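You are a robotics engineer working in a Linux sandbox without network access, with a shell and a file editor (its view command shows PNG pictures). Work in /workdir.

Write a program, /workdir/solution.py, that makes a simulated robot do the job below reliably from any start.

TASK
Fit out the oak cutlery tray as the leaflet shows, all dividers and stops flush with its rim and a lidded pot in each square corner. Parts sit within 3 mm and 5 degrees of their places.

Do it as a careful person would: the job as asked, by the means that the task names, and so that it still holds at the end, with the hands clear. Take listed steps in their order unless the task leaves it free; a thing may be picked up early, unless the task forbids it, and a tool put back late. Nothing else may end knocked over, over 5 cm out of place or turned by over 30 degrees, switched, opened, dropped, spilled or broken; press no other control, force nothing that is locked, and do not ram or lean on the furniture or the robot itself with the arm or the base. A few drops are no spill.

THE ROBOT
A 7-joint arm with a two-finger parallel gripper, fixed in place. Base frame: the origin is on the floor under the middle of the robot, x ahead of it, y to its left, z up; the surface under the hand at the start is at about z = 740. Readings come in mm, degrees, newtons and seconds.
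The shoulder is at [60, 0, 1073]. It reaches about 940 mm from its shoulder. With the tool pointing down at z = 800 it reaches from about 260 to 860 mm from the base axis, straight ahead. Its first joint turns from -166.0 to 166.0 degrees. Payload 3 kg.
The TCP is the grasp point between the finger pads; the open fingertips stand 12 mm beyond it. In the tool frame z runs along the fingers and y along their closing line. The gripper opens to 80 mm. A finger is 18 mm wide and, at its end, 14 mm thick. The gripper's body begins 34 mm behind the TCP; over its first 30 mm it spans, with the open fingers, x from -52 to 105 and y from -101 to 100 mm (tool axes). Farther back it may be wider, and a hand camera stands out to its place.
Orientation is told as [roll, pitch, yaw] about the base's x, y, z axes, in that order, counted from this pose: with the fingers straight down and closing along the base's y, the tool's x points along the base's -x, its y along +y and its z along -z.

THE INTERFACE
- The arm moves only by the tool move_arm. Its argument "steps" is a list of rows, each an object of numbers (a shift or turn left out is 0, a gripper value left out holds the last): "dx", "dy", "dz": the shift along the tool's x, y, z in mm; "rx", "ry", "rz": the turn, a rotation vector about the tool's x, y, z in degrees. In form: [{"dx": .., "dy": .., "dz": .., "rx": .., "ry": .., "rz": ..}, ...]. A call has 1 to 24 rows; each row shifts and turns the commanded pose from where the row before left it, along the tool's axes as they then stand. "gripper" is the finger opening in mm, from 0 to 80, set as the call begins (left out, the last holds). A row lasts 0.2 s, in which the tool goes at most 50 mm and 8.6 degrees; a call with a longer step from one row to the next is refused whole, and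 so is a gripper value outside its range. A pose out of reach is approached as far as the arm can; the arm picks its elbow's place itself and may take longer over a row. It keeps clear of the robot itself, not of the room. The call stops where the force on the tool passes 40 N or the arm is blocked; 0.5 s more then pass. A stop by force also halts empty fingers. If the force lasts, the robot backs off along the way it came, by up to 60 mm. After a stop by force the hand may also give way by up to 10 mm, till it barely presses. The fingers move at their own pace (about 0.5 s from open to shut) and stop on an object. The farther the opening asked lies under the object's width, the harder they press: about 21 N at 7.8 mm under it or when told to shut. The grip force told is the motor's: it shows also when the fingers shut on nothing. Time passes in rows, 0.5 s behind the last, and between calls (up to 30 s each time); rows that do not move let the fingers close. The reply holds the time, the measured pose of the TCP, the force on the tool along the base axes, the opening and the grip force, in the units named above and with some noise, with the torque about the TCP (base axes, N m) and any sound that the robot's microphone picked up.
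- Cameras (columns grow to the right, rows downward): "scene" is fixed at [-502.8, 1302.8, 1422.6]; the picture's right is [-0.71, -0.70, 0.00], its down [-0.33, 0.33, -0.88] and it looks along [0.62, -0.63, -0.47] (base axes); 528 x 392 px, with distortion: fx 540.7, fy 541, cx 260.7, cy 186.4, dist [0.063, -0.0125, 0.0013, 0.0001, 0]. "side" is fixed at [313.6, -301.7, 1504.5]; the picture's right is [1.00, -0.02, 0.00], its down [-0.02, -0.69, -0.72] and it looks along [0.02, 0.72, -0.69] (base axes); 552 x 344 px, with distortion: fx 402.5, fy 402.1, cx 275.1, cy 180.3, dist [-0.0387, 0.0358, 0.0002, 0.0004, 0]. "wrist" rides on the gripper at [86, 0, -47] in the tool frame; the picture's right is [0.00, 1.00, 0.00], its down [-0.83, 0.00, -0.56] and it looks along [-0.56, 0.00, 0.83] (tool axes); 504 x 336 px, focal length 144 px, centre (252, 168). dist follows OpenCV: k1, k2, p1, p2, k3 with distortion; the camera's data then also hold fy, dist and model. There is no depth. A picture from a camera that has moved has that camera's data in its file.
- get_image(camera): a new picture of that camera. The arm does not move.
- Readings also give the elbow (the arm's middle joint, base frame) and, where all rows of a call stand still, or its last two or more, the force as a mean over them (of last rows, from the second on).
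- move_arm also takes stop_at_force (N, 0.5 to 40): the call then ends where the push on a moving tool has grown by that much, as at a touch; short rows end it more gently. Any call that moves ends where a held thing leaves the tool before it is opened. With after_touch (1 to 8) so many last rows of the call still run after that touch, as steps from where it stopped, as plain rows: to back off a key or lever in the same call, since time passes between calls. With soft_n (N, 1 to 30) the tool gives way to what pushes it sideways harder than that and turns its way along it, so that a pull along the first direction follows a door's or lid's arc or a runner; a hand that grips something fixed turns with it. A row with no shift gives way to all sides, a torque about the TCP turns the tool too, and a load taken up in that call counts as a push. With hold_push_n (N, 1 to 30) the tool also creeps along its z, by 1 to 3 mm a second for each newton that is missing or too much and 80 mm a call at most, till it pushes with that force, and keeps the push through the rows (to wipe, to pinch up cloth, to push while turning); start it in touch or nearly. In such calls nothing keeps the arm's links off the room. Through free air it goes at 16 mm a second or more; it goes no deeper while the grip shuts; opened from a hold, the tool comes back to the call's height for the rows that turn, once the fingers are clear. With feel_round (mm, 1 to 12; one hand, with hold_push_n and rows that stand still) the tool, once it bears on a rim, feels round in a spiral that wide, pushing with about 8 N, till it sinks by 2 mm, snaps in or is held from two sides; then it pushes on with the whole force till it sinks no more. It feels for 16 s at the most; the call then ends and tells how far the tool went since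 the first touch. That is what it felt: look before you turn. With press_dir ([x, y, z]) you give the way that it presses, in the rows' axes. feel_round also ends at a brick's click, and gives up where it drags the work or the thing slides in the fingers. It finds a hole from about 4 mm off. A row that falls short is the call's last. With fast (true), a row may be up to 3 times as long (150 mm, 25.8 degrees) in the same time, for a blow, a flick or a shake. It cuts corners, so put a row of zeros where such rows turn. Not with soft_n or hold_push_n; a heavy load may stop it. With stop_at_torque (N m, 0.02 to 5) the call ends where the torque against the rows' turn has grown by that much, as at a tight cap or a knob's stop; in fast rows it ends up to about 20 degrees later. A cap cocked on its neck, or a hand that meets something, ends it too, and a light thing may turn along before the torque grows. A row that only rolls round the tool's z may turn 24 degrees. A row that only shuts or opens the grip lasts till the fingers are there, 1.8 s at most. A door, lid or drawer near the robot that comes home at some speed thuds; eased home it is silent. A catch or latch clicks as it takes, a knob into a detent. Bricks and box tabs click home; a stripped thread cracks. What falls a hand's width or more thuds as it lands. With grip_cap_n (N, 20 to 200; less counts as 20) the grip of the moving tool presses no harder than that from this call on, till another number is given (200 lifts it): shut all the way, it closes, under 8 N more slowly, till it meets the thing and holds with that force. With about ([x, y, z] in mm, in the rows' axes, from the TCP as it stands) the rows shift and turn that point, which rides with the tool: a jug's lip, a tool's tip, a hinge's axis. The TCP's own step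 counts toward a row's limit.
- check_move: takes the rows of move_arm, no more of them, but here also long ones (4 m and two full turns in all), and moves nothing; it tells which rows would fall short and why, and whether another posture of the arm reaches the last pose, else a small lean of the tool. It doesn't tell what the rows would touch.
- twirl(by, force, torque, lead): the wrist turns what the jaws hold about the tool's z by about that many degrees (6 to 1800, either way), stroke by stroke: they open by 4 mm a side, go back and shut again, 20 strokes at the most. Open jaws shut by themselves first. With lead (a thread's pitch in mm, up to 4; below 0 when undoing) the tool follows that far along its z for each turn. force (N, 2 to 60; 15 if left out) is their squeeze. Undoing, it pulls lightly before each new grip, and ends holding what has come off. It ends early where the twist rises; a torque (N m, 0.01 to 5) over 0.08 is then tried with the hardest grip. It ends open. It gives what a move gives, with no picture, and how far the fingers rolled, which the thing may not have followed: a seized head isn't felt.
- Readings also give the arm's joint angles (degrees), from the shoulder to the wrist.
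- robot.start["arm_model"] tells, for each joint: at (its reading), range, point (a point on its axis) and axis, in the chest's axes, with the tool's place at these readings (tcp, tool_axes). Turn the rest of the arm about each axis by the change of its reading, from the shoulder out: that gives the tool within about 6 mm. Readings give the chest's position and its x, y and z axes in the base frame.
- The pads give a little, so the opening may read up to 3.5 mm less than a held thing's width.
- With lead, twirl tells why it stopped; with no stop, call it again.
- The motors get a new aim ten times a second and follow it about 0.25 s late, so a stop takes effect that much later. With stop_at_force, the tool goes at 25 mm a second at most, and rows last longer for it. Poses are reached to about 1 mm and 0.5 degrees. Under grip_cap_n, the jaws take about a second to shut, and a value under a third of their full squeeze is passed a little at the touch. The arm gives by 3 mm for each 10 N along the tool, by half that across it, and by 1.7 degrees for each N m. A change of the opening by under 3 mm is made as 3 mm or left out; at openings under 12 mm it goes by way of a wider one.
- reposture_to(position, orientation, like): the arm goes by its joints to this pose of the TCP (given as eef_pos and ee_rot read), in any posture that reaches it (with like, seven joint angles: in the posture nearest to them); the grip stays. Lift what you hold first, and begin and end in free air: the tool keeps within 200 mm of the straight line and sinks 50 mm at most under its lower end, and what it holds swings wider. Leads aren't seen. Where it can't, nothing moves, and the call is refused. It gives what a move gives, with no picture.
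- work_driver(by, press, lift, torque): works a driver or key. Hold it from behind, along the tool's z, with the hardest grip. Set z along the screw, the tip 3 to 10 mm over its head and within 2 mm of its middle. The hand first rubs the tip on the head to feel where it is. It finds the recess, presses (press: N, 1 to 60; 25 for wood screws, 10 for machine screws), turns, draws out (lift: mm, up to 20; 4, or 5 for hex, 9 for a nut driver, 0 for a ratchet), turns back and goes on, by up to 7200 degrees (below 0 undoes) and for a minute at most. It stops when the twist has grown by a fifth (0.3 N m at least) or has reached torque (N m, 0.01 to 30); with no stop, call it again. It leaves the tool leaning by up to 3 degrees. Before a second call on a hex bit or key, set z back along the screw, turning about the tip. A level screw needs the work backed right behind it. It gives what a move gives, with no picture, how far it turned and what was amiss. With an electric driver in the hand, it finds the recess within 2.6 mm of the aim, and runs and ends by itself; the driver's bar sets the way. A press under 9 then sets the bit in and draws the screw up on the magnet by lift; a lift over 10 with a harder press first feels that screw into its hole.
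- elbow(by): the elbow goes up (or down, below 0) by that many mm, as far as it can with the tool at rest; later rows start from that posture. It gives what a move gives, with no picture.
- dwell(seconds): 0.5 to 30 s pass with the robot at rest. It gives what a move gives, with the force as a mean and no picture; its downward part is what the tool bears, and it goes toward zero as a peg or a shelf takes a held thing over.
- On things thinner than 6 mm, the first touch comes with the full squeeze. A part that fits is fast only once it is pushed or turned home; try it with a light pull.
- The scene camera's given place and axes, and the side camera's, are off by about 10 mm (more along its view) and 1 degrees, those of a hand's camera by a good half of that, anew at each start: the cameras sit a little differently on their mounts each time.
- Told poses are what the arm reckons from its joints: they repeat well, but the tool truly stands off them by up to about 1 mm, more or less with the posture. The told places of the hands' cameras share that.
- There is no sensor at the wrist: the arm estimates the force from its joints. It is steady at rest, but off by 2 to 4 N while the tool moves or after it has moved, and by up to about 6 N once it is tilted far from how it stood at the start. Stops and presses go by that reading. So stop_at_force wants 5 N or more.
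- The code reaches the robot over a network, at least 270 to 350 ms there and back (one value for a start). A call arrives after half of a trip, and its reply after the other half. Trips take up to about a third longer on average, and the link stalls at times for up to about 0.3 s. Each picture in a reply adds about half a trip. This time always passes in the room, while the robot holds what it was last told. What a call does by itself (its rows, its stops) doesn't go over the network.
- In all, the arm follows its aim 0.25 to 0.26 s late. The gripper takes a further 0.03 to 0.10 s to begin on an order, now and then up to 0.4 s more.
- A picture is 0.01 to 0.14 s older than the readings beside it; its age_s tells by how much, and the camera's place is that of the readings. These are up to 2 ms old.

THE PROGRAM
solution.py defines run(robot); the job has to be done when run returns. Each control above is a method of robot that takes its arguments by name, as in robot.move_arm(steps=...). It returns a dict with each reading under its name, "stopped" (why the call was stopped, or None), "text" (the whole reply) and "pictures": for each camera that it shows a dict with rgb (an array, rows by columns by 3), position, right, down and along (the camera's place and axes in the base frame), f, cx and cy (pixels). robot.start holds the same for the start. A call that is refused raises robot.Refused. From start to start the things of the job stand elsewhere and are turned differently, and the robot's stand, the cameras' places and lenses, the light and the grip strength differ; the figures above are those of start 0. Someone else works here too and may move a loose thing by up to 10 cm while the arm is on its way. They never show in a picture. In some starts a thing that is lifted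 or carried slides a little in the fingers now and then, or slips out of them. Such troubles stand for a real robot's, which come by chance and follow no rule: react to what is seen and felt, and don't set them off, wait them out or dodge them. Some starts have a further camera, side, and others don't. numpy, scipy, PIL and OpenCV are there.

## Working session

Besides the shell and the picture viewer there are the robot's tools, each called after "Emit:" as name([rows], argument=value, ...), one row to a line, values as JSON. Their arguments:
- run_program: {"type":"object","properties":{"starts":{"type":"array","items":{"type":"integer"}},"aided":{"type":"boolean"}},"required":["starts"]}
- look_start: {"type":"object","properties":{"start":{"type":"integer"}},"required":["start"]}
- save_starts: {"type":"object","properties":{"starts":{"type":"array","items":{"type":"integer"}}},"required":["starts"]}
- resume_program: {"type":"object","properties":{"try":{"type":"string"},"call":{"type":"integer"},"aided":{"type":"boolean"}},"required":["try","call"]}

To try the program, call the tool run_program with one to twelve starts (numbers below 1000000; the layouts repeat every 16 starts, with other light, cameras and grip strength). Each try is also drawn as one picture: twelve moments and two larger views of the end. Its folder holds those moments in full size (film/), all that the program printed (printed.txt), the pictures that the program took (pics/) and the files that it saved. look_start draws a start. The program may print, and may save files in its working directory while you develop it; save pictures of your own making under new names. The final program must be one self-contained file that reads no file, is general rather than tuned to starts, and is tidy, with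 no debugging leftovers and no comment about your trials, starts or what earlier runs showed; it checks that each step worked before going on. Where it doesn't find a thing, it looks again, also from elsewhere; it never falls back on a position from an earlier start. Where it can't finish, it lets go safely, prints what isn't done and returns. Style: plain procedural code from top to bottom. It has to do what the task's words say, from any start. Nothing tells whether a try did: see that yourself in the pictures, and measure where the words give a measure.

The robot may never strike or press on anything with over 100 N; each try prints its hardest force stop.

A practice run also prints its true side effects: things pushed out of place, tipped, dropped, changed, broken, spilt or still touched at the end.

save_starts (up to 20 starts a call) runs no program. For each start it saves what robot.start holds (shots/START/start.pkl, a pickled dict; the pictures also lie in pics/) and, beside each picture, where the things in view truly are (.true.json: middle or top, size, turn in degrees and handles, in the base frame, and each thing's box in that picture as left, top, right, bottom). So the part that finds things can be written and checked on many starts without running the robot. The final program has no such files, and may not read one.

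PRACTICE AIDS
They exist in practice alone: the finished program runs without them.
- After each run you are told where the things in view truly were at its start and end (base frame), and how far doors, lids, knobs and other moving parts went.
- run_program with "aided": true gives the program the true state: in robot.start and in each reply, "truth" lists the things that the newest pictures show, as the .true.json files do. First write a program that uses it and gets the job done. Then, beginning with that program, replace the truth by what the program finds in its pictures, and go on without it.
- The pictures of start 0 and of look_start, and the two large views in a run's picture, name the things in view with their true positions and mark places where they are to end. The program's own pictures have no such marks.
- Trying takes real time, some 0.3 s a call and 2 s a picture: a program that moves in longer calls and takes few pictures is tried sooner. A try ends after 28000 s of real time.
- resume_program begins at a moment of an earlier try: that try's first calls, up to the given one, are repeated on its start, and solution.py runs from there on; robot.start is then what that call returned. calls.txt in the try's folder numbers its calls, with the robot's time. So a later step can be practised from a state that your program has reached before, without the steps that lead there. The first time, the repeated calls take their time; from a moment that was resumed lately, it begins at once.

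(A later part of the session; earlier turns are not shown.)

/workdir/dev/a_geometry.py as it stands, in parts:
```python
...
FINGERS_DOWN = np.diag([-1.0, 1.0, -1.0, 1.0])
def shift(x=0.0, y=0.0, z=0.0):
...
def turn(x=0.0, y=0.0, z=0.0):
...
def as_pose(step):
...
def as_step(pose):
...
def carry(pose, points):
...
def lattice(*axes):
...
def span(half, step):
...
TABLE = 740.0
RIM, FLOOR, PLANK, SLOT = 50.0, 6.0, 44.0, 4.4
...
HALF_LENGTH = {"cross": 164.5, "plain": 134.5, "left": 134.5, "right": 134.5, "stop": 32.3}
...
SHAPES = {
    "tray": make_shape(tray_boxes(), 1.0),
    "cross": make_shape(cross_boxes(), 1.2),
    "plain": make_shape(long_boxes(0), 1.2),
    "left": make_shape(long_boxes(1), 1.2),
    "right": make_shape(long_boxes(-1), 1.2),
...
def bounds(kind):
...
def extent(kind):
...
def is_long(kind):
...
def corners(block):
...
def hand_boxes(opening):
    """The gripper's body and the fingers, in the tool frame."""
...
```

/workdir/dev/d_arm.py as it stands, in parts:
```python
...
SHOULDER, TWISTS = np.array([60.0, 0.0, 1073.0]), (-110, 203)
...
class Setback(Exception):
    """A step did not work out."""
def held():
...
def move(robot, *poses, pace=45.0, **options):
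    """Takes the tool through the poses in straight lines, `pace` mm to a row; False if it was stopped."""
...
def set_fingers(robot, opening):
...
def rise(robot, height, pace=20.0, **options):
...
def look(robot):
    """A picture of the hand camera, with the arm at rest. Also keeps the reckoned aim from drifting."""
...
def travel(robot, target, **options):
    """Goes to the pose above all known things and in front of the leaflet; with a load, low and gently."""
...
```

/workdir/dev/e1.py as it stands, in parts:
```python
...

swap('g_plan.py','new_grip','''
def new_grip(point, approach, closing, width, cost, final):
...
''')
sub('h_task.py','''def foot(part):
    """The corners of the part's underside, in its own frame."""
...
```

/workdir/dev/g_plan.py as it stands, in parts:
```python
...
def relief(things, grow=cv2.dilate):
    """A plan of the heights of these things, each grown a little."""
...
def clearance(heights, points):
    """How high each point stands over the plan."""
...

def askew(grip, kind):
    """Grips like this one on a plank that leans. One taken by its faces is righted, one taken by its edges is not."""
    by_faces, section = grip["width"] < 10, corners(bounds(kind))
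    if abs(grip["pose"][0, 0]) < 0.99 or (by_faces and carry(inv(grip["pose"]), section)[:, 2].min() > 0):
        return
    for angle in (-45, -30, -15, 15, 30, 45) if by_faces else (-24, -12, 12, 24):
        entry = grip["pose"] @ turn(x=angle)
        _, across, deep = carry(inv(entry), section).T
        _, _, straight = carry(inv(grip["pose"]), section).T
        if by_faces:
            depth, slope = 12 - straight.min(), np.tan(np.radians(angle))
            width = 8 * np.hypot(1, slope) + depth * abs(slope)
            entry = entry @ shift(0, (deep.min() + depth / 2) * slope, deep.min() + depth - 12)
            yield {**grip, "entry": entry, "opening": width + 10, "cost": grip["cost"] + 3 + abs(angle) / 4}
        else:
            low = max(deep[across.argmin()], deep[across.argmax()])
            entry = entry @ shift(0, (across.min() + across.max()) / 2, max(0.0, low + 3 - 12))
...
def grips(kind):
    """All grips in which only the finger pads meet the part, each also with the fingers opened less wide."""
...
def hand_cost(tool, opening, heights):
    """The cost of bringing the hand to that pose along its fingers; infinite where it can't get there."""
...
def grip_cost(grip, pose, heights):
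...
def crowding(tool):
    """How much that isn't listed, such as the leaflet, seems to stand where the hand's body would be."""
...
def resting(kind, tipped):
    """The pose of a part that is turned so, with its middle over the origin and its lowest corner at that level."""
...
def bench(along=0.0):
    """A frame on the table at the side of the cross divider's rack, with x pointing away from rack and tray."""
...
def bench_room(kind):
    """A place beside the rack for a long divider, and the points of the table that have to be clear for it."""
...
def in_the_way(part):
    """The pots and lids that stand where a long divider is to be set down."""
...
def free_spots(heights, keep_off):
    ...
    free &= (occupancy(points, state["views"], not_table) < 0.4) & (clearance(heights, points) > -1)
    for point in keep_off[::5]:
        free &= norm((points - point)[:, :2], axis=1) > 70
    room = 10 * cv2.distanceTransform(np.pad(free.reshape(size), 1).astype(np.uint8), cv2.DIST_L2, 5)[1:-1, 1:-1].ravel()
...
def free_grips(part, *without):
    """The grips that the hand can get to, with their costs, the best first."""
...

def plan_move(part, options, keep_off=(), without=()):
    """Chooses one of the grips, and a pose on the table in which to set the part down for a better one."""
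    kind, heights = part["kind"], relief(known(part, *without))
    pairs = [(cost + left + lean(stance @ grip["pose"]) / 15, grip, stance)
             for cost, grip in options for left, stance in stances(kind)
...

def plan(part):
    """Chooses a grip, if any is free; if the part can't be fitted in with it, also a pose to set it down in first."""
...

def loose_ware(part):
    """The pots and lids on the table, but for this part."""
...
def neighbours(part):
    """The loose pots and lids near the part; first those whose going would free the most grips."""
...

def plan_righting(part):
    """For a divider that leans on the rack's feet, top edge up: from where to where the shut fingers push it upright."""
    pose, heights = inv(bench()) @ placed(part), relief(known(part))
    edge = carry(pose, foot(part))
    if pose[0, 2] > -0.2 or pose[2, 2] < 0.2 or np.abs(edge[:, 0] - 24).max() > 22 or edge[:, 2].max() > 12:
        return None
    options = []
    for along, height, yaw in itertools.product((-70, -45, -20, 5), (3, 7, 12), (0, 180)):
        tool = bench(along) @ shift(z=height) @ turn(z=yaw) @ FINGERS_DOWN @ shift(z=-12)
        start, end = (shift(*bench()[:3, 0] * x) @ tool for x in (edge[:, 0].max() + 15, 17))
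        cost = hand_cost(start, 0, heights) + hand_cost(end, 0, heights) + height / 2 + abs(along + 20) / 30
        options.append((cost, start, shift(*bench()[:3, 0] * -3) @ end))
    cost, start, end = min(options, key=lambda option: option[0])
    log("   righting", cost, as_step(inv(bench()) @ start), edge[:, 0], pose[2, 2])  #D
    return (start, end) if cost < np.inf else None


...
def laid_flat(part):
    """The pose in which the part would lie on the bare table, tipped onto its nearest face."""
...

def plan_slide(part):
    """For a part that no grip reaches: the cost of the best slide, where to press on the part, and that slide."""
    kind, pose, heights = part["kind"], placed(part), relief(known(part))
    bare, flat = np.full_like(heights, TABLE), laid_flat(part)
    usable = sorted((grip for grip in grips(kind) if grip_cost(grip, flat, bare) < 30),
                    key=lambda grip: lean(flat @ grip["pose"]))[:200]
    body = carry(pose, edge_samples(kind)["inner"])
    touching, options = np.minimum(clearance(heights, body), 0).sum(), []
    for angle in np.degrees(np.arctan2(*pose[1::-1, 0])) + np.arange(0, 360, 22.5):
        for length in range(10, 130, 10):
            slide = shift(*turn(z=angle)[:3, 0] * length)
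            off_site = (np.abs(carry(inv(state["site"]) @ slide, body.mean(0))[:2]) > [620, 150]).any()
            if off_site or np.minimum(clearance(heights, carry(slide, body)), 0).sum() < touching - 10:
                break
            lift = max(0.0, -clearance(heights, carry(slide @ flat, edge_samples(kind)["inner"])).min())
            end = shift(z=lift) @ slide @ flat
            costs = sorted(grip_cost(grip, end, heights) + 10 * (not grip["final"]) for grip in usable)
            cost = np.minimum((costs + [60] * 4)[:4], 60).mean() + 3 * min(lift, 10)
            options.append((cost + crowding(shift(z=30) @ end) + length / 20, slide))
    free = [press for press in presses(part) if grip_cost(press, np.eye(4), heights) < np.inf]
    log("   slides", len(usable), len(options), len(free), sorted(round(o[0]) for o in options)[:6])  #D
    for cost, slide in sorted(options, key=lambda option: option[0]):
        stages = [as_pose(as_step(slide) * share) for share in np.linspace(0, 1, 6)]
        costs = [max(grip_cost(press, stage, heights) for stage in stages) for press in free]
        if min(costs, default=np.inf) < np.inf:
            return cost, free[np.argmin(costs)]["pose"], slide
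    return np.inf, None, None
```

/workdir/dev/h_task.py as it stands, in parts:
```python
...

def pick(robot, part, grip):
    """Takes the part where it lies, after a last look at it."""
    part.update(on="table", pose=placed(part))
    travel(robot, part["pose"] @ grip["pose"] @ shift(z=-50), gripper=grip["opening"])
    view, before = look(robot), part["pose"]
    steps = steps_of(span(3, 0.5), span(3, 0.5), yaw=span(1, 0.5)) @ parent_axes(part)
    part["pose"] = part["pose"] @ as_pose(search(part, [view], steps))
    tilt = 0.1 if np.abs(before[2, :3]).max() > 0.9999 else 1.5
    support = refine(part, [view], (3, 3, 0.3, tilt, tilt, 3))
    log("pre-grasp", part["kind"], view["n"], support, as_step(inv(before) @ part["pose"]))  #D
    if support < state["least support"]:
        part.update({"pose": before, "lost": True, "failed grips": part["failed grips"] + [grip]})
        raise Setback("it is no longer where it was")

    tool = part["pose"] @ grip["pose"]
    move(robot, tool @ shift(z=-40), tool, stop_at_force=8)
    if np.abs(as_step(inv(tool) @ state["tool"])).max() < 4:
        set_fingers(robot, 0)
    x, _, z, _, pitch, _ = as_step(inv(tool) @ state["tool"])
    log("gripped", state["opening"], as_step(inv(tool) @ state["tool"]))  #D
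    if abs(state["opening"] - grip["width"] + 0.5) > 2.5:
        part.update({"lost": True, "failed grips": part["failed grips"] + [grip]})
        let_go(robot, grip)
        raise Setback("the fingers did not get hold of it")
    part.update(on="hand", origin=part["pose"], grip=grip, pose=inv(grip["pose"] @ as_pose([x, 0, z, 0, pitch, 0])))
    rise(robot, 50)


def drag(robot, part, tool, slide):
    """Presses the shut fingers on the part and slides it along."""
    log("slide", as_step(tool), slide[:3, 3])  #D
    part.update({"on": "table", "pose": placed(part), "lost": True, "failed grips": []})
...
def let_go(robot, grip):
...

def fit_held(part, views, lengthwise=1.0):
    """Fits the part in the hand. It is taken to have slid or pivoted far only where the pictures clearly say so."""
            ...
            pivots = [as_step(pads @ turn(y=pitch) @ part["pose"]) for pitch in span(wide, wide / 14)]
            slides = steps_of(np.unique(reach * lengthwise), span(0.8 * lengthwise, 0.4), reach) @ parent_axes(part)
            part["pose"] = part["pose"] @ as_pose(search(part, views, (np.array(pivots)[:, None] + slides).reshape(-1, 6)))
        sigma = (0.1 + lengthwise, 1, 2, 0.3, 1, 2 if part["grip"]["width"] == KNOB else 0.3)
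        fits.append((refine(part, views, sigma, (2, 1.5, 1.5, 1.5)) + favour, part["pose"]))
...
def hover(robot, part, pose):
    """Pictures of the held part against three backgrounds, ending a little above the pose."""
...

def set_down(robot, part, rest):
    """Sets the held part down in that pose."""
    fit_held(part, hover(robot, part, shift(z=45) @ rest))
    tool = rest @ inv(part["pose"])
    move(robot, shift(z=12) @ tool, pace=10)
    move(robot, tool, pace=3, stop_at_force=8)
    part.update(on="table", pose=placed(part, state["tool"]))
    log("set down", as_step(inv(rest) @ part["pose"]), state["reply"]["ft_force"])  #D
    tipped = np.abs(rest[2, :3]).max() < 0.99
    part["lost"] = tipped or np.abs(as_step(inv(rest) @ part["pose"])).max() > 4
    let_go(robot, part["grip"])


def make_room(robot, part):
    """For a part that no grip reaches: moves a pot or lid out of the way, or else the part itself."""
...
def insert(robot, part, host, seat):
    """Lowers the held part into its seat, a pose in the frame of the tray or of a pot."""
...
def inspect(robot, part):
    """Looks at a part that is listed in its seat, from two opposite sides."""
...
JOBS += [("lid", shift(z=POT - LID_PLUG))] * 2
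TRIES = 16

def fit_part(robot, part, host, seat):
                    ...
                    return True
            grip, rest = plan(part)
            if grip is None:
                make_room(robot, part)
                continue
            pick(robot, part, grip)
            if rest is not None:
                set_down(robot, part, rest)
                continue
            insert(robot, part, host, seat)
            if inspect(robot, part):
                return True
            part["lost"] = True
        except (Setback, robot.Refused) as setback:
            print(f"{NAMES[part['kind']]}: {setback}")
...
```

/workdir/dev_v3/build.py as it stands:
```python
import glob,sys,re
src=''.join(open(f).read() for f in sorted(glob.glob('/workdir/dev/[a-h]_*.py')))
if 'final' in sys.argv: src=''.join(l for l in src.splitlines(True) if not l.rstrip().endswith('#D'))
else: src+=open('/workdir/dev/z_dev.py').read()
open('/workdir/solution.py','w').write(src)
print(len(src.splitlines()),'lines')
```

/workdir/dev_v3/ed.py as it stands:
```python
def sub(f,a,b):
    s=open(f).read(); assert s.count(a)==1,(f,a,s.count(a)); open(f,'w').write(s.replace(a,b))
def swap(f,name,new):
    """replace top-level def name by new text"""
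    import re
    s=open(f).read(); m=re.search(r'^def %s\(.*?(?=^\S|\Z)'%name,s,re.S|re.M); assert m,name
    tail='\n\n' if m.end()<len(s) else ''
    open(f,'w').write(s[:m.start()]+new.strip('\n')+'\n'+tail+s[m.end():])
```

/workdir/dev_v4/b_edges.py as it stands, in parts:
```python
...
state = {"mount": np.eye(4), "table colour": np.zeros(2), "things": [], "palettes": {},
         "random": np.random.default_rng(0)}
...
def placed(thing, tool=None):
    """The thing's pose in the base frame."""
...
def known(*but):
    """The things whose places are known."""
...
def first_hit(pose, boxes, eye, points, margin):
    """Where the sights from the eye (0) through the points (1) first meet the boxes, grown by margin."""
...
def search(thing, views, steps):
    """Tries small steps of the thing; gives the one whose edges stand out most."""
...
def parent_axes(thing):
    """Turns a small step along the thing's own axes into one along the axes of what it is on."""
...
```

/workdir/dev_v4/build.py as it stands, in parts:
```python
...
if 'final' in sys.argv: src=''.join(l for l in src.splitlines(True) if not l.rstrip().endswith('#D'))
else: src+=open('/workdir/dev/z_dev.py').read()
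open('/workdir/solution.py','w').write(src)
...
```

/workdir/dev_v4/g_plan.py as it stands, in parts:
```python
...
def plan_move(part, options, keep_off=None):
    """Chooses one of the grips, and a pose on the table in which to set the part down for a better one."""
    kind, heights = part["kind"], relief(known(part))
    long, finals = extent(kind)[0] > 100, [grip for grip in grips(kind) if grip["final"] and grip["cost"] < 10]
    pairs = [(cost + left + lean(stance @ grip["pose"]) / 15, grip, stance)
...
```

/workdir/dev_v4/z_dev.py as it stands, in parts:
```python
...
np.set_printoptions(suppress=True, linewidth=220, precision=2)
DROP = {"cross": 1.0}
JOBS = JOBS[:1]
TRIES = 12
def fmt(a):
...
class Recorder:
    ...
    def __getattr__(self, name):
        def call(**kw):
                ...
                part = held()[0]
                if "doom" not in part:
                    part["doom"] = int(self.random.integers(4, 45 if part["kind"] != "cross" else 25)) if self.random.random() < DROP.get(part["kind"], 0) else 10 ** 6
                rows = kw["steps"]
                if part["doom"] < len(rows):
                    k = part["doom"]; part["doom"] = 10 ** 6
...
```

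```bash
cd /workdir/dev; cat > e2.py <<'E'
from ed import *
swap('g_plan.py','presses','''
def lengthwise(pose):
    """The turn about the vertical that goes with the pose's x."""
    return turn(z=np.degrees(np.arctan2(pose[1, 0], pose[0, 0])))


def presses(part):
    """Poses of the shut fingers on top of the part, each with a cost."""
    kind, pose = part["kind"], placed(part)
    for along in np.unique(span(0.6, 0.3) * extent(kind)[0] / 2 * is_long(kind)):
        middle = carry(pose, bounds(kind).mean(0) + [along, 0, 0])
        depth = first_hit(pose, SHAPES[kind]["boxes"], middle + [0, 0, 400], middle[None], 0.0)[0]
        spot = shift(z=400 * (1 - min(depth, 1))) @ shift(*middle) @ lengthwise(pose)
        for yaw, (pitch, aside) in itertools.product(range(0, 360, 15), ((0, 0), (0, 6), (0, -6), (15, -9), (30, -9))):
            yield abs(along) / 15 + abs(aside) / 3, spot @ turn(z=yaw) @ FINGERS_DOWN @ turn(y=pitch) @ shift(-aside, 0, -12)


def pushes(part, side):
    """Poses of the shut fingers just off one end of the part, each with a cost."""
    pose, (low, high) = placed(part), bounds(part["kind"])
    face = carry(pose, lattice([side * high[0]], *np.linspace(low[1:], high[1:], 12).T))
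    heights = np.linspace(face[:, 2].min() + 2, face[:, 2].max() - 4, 4)
    for (cost, height), yaw in itertools.product(enumerate(heights), (0, 90, 180, 270)):
        spot = shift(*face[face[:, 2] > height - 2, :2].mean(0), height) @ lengthwise(pose)
        yield cost, spot @ shift(side * (18 if yaw % 180 else 13)) @ turn(z=yaw) @ FINGERS_DOWN @ shift(z=-12)
''')
swap('g_plan.py','plan_slide','''
def plan_slide(part):
    """For a part that no grip reaches, the best slide: its cost, where the fingers start, the slide, and whether they press.

    Any part can be pushed at its ends; one that lies about level can also be pressed on and drawn along.
    """
    kind, pose, heights = part["kind"], placed(part), relief(known(part))
    level = np.abs(pose[2, :3]).max() > 0.93
    rest, bare = laid_flat(part) if level else pose, np.full_like(heights, TABLE)
    usable = sorted((grip_cost(grip, rest, bare) + 10 * (not grip["final"]), i) for i, grip in enumerate(grips(kind)))
    usable = [grips(kind)[i] for cost, i in usable if cost < 45]
    usable = usable[::len(usable) // 200 + 1]
    inner = edge_samples(kind)["inner"]
    touching, options = np.minimum(clearance(heights, carry(pose, inner)), 0).sum(), []
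    for angle in np.arange(0, 360, 22.5 if level else 180):
        for length in range(20, 130, 10):
            slide = shift(*(lengthwise(pose) @ turn(z=angle))[:3, 0] * length)
            body = carry(slide @ pose, inner)
            off_site = (np.abs(carry(inv(state["site"]), body.mean(0))[:2]) > [620, 140]).any()
            if off_site or np.minimum(clearance(heights, body), 0).sum() < touching - 25:
                break
            lift = max(0.0, -clearance(heights, carry(slide @ rest, inner)).min()) * level
            end = shift(z=lift) @ slide @ rest
            costs = sorted(grip_cost(grip, end, heights) + 10 * (not grip["final"]) for grip in usable)
            cost = np.minimum((costs + [60] * 4)[:4], 60).mean() + 3 * min(lift, 10)
            options.append((cost + crowding(shift(z=30) @ end) + length / 20, angle, slide))
    on_top = [(cost + 3, tool, True) for cost, tool in presses(part) if level and hand_cost(tool, 0, heights) < np.inf]
    log("   slides", len(usable), len(options), len(on_top), sorted((round(o[0]), o[1]) for o in options)[:4])  #D
    for cost, angle, slide in sorted(options, key=lambda option: option[0]):
        at_end = [(*push, False) for push in pushes(part, 1 if angle else -1) if angle % 180 == 0]
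        stages = [as_pose(as_step(slide) * share) for share in np.linspace(0, 1, 6)]
        ways = [(extra + max(hand_cost(stage @ tool, 0, heights) for stage in stages), tool, pressing)
                for extra, tool, pressing in on_top + at_end]
        extra, tool, pressing = min(ways, key=lambda way: way[0], default=(np.inf, None, False))
        if extra < np.inf:
            return cost, tool, slide, pressing
    return np.inf, None, None, False
''')
swap('g_plan.py','plan_righting','''
def plan_righting(part):
    """For a divider that leans on the rack's feet, top edge up: where the fingers start, and the slide that rights it."""
    pose, outward = inv(bench()) @ placed(part), bench()[:3, 0]
    out, _, up = carry(pose, foot(part)).T
    if pose[0, 2] > -0.2 or pose[2, 2] < 0.2 or np.abs(out - 24).max() > 22 or up.max() > 12:
        return None
    heights, slide, options = relief(known(part)), shift(*outward * -out.max()), []
    for along, height, yaw in itertools.product((-70, -45, -20, 5), (3, 7, 12), (0, 180)):
        tool = bench(along) @ shift(out.max() + 14.5, 0, height) @ turn(z=yaw) @ FINGERS_DOWN @ shift(z=-12)
        cost = hand_cost(tool, 0, heights) + hand_cost(shift(*outward * 2.5) @ slide @ tool, 0, heights)
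        options.append((cost + height / 2 + abs(along + 20) / 30, tool))
    cost, tool = min(options, key=lambda option: option[0])
    log("   righting", cost, as_step(inv(bench()) @ tool), out, pose[2, 2])  #D
    return (tool, slide) if cost < np.inf else None
''')
swap('h_task.py','pick','''
def pick(robot, part, grip):
    """Takes the part where it lies, after a last look at it."""
    part.update(on="table", pose=placed(part))
    travel(robot, part["pose"] @ grip["entry"] @ shift(z=-50), gripper=grip["opening"])
    view, before = look(robot), part["pose"]
    steps = steps_of(span(3, 0.5), span(3, 0.5), yaw=span(1, 0.5)) @ parent_axes(part)
    part["pose"] = part["pose"] @ as_pose(search(part, [view], steps))
    tilt = 0.1 if np.abs(before[2, :3]).max() > 0.9999 else 1.5
    support = refine(part, [view], (3, 3, 0.3, tilt, tilt, 3))
    log("pre-grasp", part["kind"], view["n"], support, as_step(inv(before) @ part["pose"]))  #D
    if support < state["least support"]:
        part.update({"pose": before, "lost": True, "failed grips": part["failed grips"] + [grip]})
        raise Setback("it is no longer where it was")

    tool, righted = part["pose"] @ grip["entry"], grip["entry"] is not grip["pose"]
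    move(robot, tool @ shift(z=-40), tool, stop_at_force=8)
    x, _, z, _, pitch, _ = miss = as_step(inv(tool) @ state["tool"])
    if np.abs(miss).max() < 4:
        set_fingers(robot, 0)
        if righted and state["opening"] > 4:
            rise(robot, 15, pace=4, stop_at_force=12)
    log("gripped", state["opening"], grip["width"], miss, as_step(inv(grip["pose"]) @ grip["entry"]))  #D
    if abs(state["opening"] - grip["width"] + 0.5) > 2.5:
        part.update({"lost": True, "failed grips": part["failed grips"] + [grip]})
        let_go(robot, grip)
        raise Setback("the fingers did not get hold of it")
    in_hand = inv(grip["pose"] @ as_pose([x, 0, z, 0, pitch, 0]))
    part.update(on="hand", origin=tool @ in_hand, grip=grip, pose=in_hand)
    rise(robot, 50)
''')
swap('h_task.py','drag','''
def shove(robot, part, tool, slide, pressing=False):
    """Slides the part with the shut fingers, which either press on it or push against it."""
    log("slide", as_step(inv(state["site"]) @ tool), state["site"][:3, :3].T @ slide[:3, 3], pressing)  #D
    part.update({"on": "table", "pose": placed(part), "lost": True, "failed grips": []})
    travel(robot, tool @ shift(z=-40), gripper=0)
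    touched = not move(robot, tool @ shift(z=10 * pressing), pace=3, stop_at_force=6)
    log("   down", touched, as_step(inv(tool) @ state["tool"]), state["reply"]["ft_force"])  #D
    if touched == pressing:
        rise(robot, -2 * pressing)
        move(robot, slide @ state["aim"], pace=3, stop_at_force=16 if pressing else 8)
        log("   slid", as_step(inv(slide @ tool) @ state["tool"]), state["reply"]["ft_force"])  #D
        part["pose"] = shift(*(state["tool"] - tool)[:2, 3] * 0.8) @ part["pose"]
    if not pressing:
        move(robot, shift(*-4 * slide[:3, 3] / norm(slide[:3, 3])) @ state["aim"], pace=3)
    rise(robot, 45, pace=10)
''')
swap('h_task.py','set_down','''
def set_down(robot, part, rest):
    """Sets the held part down in that pose."""
    fit_held(part, hover(robot, part, shift(z=45) @ rest))
    tool = rest @ inv(part["pose"])
    move(robot, shift(z=12) @ tool, pace=10)
    move(robot, tool, pace=3, stop_at_force=8)
    part.update(on="table", pose=placed(part, state["tool"]))
    log("set down", as_step(inv(rest) @ part["pose"]), state["reply"]["ft_force"])  #D
    unsteady = np.abs(rest[2, :3]).max() < 0.99 or part["kind"] in HALF_LENGTH
    part["lost"] = unsteady or np.abs(as_step(inv(rest) @ part["pose"])).max() > 4
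    let_go(robot, part["grip"])
''')
swap('h_task.py','make_room','''
def move_aside(robot, things, keep_off):
    """Moves the first of these pots and lids that can be moved away from the points; tells whether one was."""
    for thing in things:
        grip, rest = plan_move(thing, free_grips(thing), keep_off)
        if grip is not None:
            log("make room", thing["kind"])  #D
            pick(robot, thing, grip)
            set_down(robot, thing, rest)
            return True
    return False


def advance(robot, part):
    """Takes the part in a grip to fit it in with, or else takes one step toward that; tells whether it is held."""
    kind, options = part["kind"], free_grips(part)
    finals = [(cost + crowding(placed(part) @ grip["entry"]), grip) for cost, grip in options if grip["final"]]
    log("plan", kind, len(options), [round(c) for c, _ in finals[:8]])  #D
    cost, grip = min(finals, key=lambda option: option[0], default=(np.inf, None))
    righting = plan_righting(part) if is_long(kind) and cost > 5 else None
    if righting:
        shove(robot, part, *righting)
        return False
    if grip is not None:
        pick(robot, part, grip)
        return True

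    keep_off = carry(placed(part), edge_samples(kind)["point"])
    if is_long(kind):
        keep_off = np.r_[keep_off, bench_room(kind)[1]]
        if move_aside(robot, in_the_way(part), keep_off):
            return False
    grip, rest = plan_move(part, options)
    if grip is not None:
        pick(robot, part, grip)
        set_down(robot, part, rest)
        return False

    near, (cost, *slide) = neighbours(part), plan_slide(part)
    if not ((cost > 50 or free_grips(part, *near)) and move_aside(robot, near, keep_off)):
        if cost == np.inf:
            raise Setback("the hand can't get at it")
        shove(robot, part, *slide)
    return False
''')
sub('h_task.py','''            grip, rest = plan(part)
            if grip is None:
                make_room(robot, part)
                continue
            pick(robot, part, grip)
            if rest is not None:
                set_down(robot, part, rest)
                continue
            insert(robot, part, host, seat)
            if inspect(robot, part):
                return True
            part["lost"] = True
''','''            if advance(robot, part):
                insert(robot, part, host, seat)
                if inspect(robot, part):
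                    return True
                part["lost"] = True
''')
s=open('g_plan.py').read(); a=s.index('def plan(part):'); b=s.index('def loose_ware'); open('g_plan.py','w').write(s[:a]+s[b:])
sub('g_plan.py','def plan_move(part, options, keep_off=(), without=()):','def plan_move(part, options, keep_off=()):')
sub('g_plan.py','part["kind"], relief(known(part, *without))\n    pairs','part["kind"], relief(known(part))\n    pairs')
sub('h_task.py','def fit_held(part, views, lengthwise=1.0):','def fit_held(part, views, freedom=1.0):')
s=open('h_task.py').read().replace('reach * lengthwise','reach * freedom').replace('0.8 * lengthwise','0.8 * freedom').replace('0.1 + lengthwise','0.1 + freedom'); open('h_task.py','w').write(s)
sub('h_task.py','TRIES = 16','TRIES = 24')
E
python3 e2.py; cat > t.py <<'E'
exec(open('util.py').read())
import time
for k in ('cross','plain','stop'): t0=time.time(); print(k,len(grips(k)),sum(g['final'] for g in grips(k)),time.time()-t0)
ims=[]
for kind in ('plain',):
  G=[g for g in grips(kind)[:len(grips(kind))//2] if abs(g['pose'][0,3])<16 and abs(g['pose'][0,3])>14 and (g['entry'] is not g['pose'] or g['width'] not in (8,44)) and g['pose'][0,0]>0]
  print(len(G))
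  for g in G[:48]:
    im=np.full((150,150,3),255,'u1')
    def px(p): return (np.array(p)[:,1:]*1.5+[75,60]).astype(np.int32)
    cv2.fillConvexPoly(im,cv2.convexHull(px(carry(inv(g['entry']),corners(bounds(kind))))),(200,150,50))
    for b in hand_boxes(g['opening']-7): cv2.polylines(im,[cv2.convexHull(px(corners(b)))],True,(0,0,0))
    cv2.putText(im,f"{g['cost']:.0f} {g['width']:.0f} {g['final']}",(5,145),0,.4,(0,0,0)); ims.append(im)
sheet(ims,8)
E
OMP_NUM_THREADS=1 python3 t.py
```

```text
Traceback (most recent call last):
  File "/workdir/dev/t.py", line 3, in <module>
    for k in ('cross','plain','stop'): t0=time.time(); print(k,len(grips(k)),sum(g['final'] for g in grips(k)),time.time()-t0)
                                                                   ~~~~~^^^
  File "/workdir/dev/g_plan.py", line 100, in grips
    found = [*side_grips(kind), *(knob_grips() if kind == "lid" else ())]
            ^^^^^^^^^^^^^^^^^^^^^^^^^^^^^^^^^^^^^^^^^^^^^^^^^^^^^^^^^^^^^
  File "/workdir/dev/g_plan.py", line 48, in side_grips
    camera_x, best, others = (inv(state["camera to tool"]) @ state["mount"])[0, 3], 0.0, ()
                                  ~~~~~^^^^^^^^^^^^^^^^^^
KeyError: 'camera to tool'
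```

View /workdir/dev/b.png

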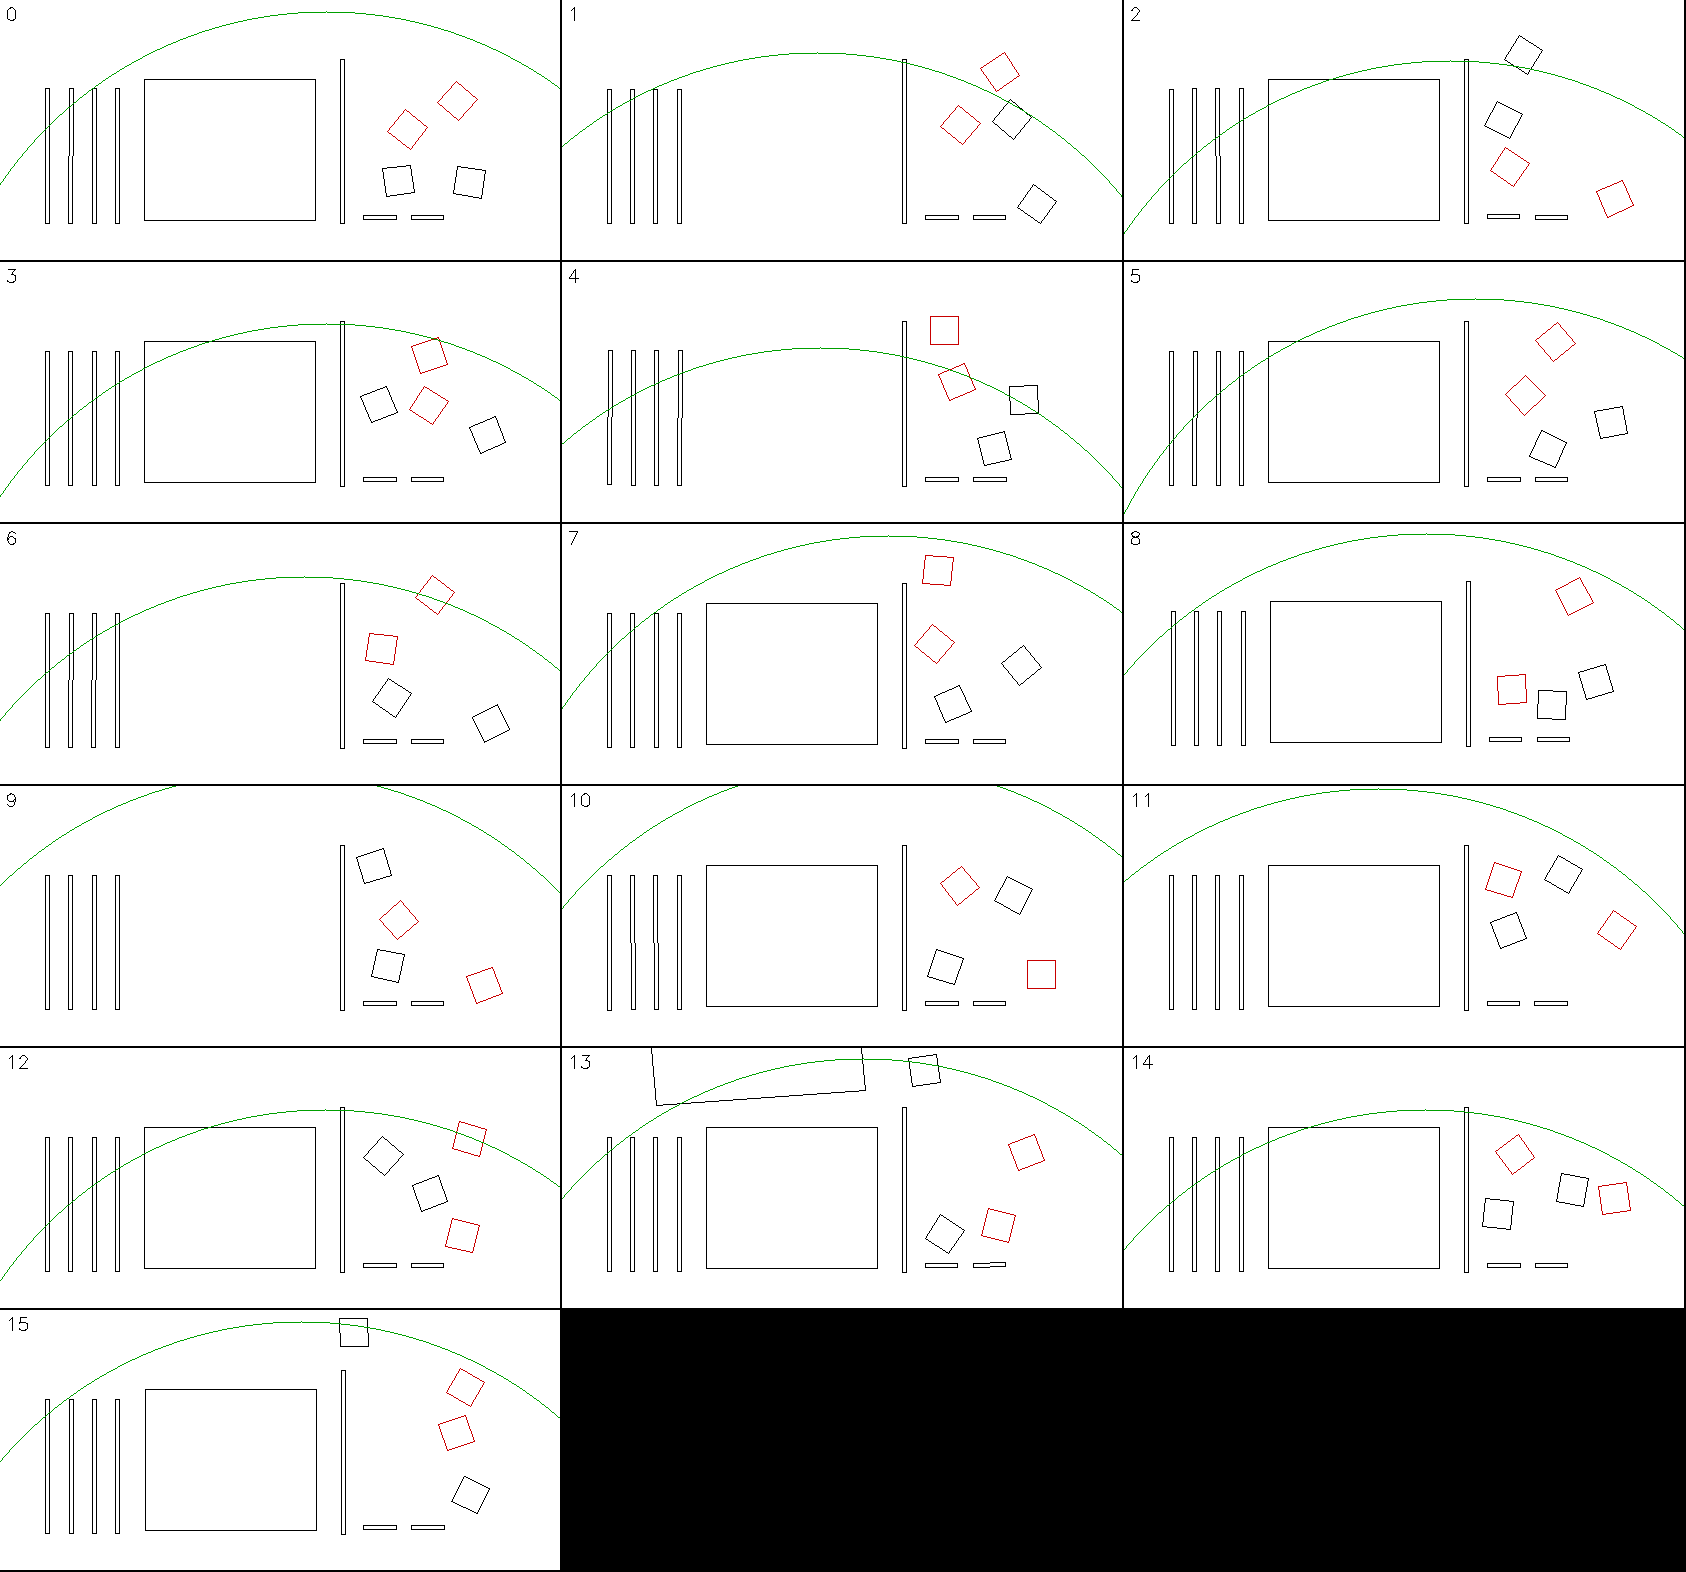

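```bash
cd /workdir/dev; sed -i "s/^import time$/import time; st,part,views=pickle.load(open('stuck\/016_23.pkl','rb')); state.update(st)/" t.py; OMP_NUM_THREADS=1 python3 t.py
```

```text
cross 4424 600 0.8159811496734619
plain 4440 300 0.5203273296356201
stop 1792 60 0.09854555130004883
48
```

View /workdir/dev/b.png

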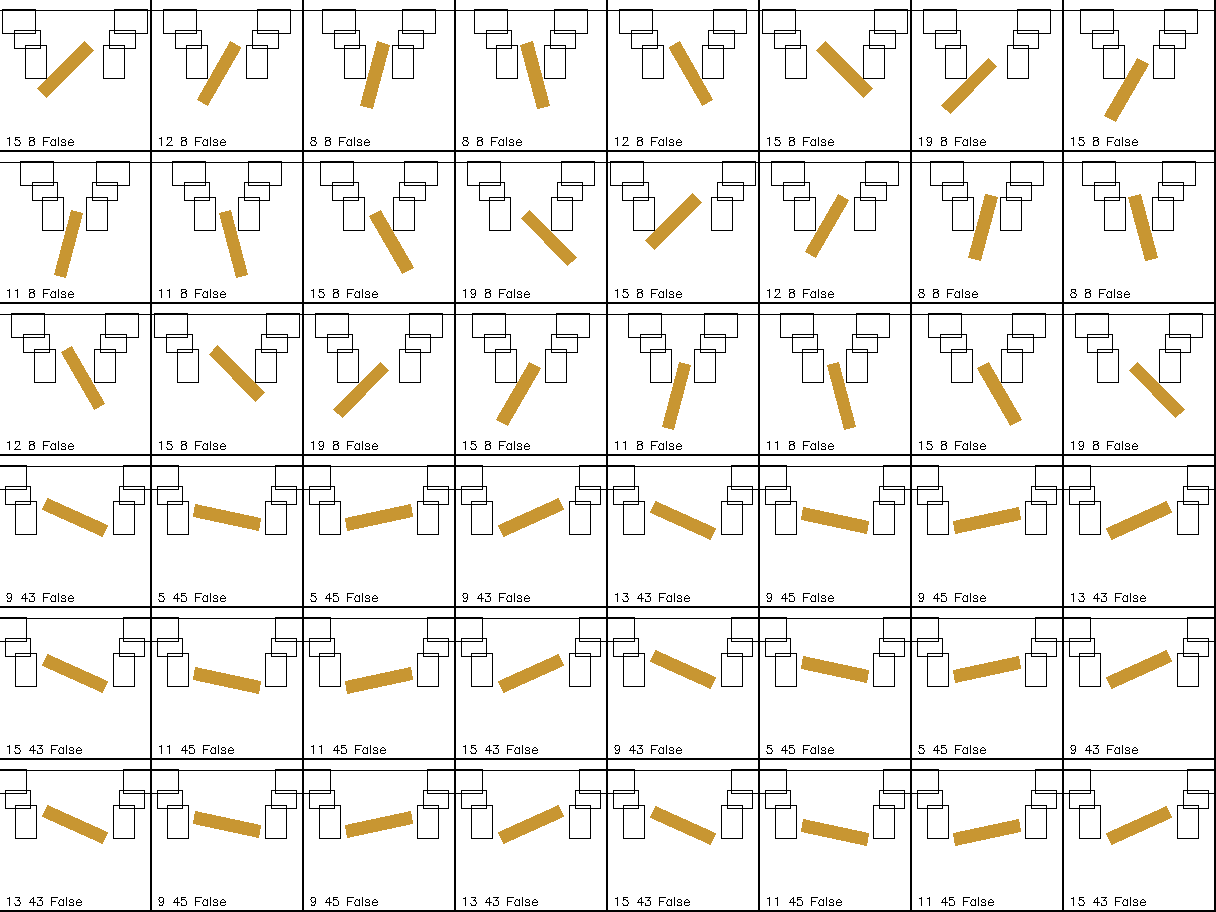

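```bash
cd /workdir/dev; cat > e3.py <<'E'
from ed import *
swap('g_plan.py','askew','''
def askew(grip, kind):
    """Grips like this one on a plank that leans. One taken by its faces is righted, one taken by its edges is not."""
    section = lattice([0], span(4, 1), np.arange(PLANK + 1))
    by_faces, depth = grip["width"] < 10, 12 - carry(inv(grip["pose"]), section)[:, 2].min()
    if abs(grip["pose"][0, 0]) < 0.99 or by_faces != (depth > 10):
        return
    for angle in (-45, -30, -15, 15, 30, 45) if by_faces else (-24, -12, 12, 24):
        entry = grip["pose"] @ turn(x=angle)
        _, across, deep = carry(inv(entry), section).T
        tips = deep.min() + depth if by_faces else max(deep[across.argmin()], deep[across.argmax()]) + 4
        across = across[deep < tips + 1]
        entry = entry @ shift(0, (across.min() + across.max()) / 2, tips - 12)
        held_so = {} if by_faces else {"pose": entry, "width": np.ptp(across)}
        yield {**grip, **held_so, "entry": entry, "opening": np.ptp(across) + 13, "cost": grip["cost"] + 2 + abs(angle) / 4}
''')
E
python3 e3.py; OMP_NUM_THREADS=1 python3 t.py; cat > t7.py <<'E'
exec(open('util.py').read())
import time
# offline dry run of advance() on a snapshot: actions are imagined to work
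def pick(robot,part,grip): print('   PICK',part['kind'],as_step(grip['pose']),round(grip['width']),grip['final'],'skew',as_step(inv(grip['pose'])@grip['entry'])[3].round(),'cost',grip['cost'])
def set_down(robot,part,rest):
    part['pose']=rest
    if is_long(part['kind']):
        b=inv(bench_room(part['kind'])[0])@rest; print('   SET',as_step(b),b[:3,2])
        if b[0,2]<-0.8: part['pose']=bench_room(part['kind'])[0]@shift(z=19)@turn(y=35)@shift(11,0,4)@turn(y=-90)@shift(z=-22)@turn(z=90)
        elif b[2,2]<-0.5: part['pose']=bench_room(part['kind'])[0]@shift(40)@resting(part['kind'],turn(y=270)@turn(z=90))
def shove(robot,part,tool,slide,pressing=False):
    print('   SHOVE',as_step(inv(state['site'])@tool@FINGERS_DOWN),state['site'][:3,:3].T@slide[:3,3],pressing)
    if plan_righting(part) if is_long(part['kind']) else 0: part['pose']=bench_room(part['kind'])[0]@shift(4)@turn(z=90)
    else: part['pose']=slide@(laid_flat(part) if pressing else part['pose'])
for a in sys.argv[1:]:
    run,k=a.split(':'); state['palettes']={}; state['things']=[]; grips.cache_clear(); t0=time.time()
    part,views=scene(run,int(k)); print('==',run,as_step(inv(state['site'])@part['pose']),(inv(state['site'])@part['pose'])[:3,2])
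    for it in range(9):
        try:
            if advance(None,part): break
        except Setback as e: print(e); break
    print(time.time()-t0)
E
OMP_NUM_THREADS=1 python3 t7.py 019_start20:0 019_start33:0 019_start34:0 2>&1 | grep -v 'variants\|locate' | cut -c1-200
```

```text
cross 3656 600 0.6787307262420654
plain 3672 300 0.43485355377197266
stop 1600 60 0.09229922294616699
32
== 019_start20 [247.51  49.92   4.77  58.82  84.19  83.73] [ 0.94  0.35 -0.01]
plan cross 0 []
   detour 0 240 inf
   detour 316 240 7.79 [0.00 0.00 52.00 127.28 -127.28 0.00] 56.00 [520.00 -100.00 0.00 0.00 0.00 -14.98] 0.10 42.69 0.00 24.40
make room pot
   PICK pot [   0.      0.     52.    127.28 -127.28    0.  ] 56 True skew 0.0 cost 0.0
plan cross 0 []
   detour 36 240 21.81 [0.00 -14.17 52.54 -110.40 110.40 29.58] 56.00 [-470.00 -100.00 0.00 0.00 0.00 0.02] 30.02 17.15 30.00 -43.87
make room pot
   PICK pot [   0.    -14.17   52.54 -110.4   110.4    29.58] 56 False skew 0.0 cost 0.0
plan cross 0 []
   detour 0 1 inf
   slides 14 33 238 [[24 202.50] [24 225.00] [24 225.00] [24 247.50]]
   SHOVE [268.15  57.52  20.63   0.     0.    50.21] [29.98 -1.2   0.  ] True
plan cross 6 []
   detour 12 1 41.81 [17.00 9.50 22.00 -0.00 127.28 -127.28] 44.00 [277.29 42.36 23.00 69.27 -69.31 -69.31] 0.00 37.89 0.00 195.96
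   PICK cross [  17.      9.5    22.     -0.    127.28 -127.28] 44 False skew 0.0 cost 6.966666666666667
   SET [ 33.     0.    23.    69.28 -69.28 -69.28] [-1.  0.  0.]
plan cross 0 []
   righting 5.06 [46.12 -20.00 19.00 180.00 -0.00 0.00] [31.62 27.03 31.62 27.03] 0.57
   SHOVE [290.38  -3.65  19.     0.     0.   179.96] [-31.62   0.02   0.  ] False
   righting 5.06 [46.12 -20.00 19.00 180.00 -0.00 0.00] [31.62 27.03 31.62 27.03] 0.57
plan cross 158 [0 3 4 6 6 7 7 7]
   PICK cross [-17.   0.  32.   0. 180.   0.] 8 True skew 0.0 cost 0.0
15.67917013168335
== 019_start33 [225.08  12.77   4.08  -0.09  -0.02  90.04] [-0.  0.  1.]
plan cross 246 [0 2 3 4 5 6 6 7]
   PICK cross [-11.66   0.    32.     0.   180.     0.  ] 8 True skew 0.0 cost 0.0
8.219255924224854
== 019_start34 [202.59   6.17   3.11 -33.8  -33.9   85.3 ] [-0.69 -0.    0.73]
plan cross 8 []
   detour 412 240 3.54 [0.00 0.00 52.00 127.28 -127.28 0.00] 56.00 [450.00 -10.00 0.00 0.00 0.00 0.09] 0.19 67.24 0.00 23.21
make room pot
   PICK pot [   0.      0.     52.    127.28 -127.28    0.  ] 56 True skew 0.0 cost 0.0
plan cross 8 []
   detour 258 240 9.69 [-1.57 -0.91 27.42 -42.81 159.78 5.64] 13.00 [530.00 90.00 0.00 0.00 0.00 60.09] 14.79 7.61 15.00 25.80
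make room lid
   PICK lid [ -1.57  -0.91  27.42 -42.81 159.78   5.64] 13 False skew -0.0 cost -3.0
plan cross 8 []
   detour 1106 240 5.27 [0.00 0.00 25.50 68.88 -166.30 -0.00] 13.00 [430.00 100.00 0.00 0.00 0.00 105.09] 0.03 25.74 0.00 78.51
make room lid
   PICK lid [   0.      0.     25.5    68.88 -166.3    -0.  ] 13 True skew 0.0 cost -3.0
plan cross 8 []
   detour 16 1 29.84 [152.00 0.00 32.00 0.00 180.00 0.00] 8.00 [257.99 42.70 0.00 -0.00 -0.00 -90.08] 1.72 -0.60 0.00 187.29
   PICK cross [152.   0.  32.   0. 180.   0.] 8 False skew -45.0 cost 23.383333333333333
   SET [ 14.   0.   0.   0.   0. -90.] [0. 0. 1.]
plan cross 224 [4 5 6 7 7 7 8 8]
   PICK cross [  6.34   0.    43.   180.    -0.     0.  ] 8 True skew 0.0 cost 3.6666666666666665
14.473010778427124
```

```bash
cd /workdir/dev; cat > e4.py <<'E'
from ed import *
sub('g_plan.py','''    for point in keep_off[::5]:
''','''    free &= norm(points[:, :2] - SHOULDER[:2], axis=1) < 800
    for point in keep_off[::5]:
''')
sub('z_dev.py','DROP = {"cross": 1.0}\nJOBS = JOBS[:1]\nTRIES = 12','DROP = {"cross": 0.7, "plain": 0.8}\nJOBS = JOBS[:2]\nTRIES = 16')
sub('z_dev.py','''if "doom" not in part:''','''if "doom" not in part and part["kind"] in DROP and part["grip"]["final"] and not part.get("tried"):''')
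sub('z_dev.py','''                if part["doom"] < len(rows):''','''                part.setdefault("doom", 10 ** 6)
                if part["doom"] < len(rows):''')
sub('z_dev.py','integers(4, 45 if part["kind"] != "cross" else 25)','integers(5, 32 if part["kind"] != "cross" else 25)')
E
python3 e4.py; python3 build.py
```

```text
1875 lines
```

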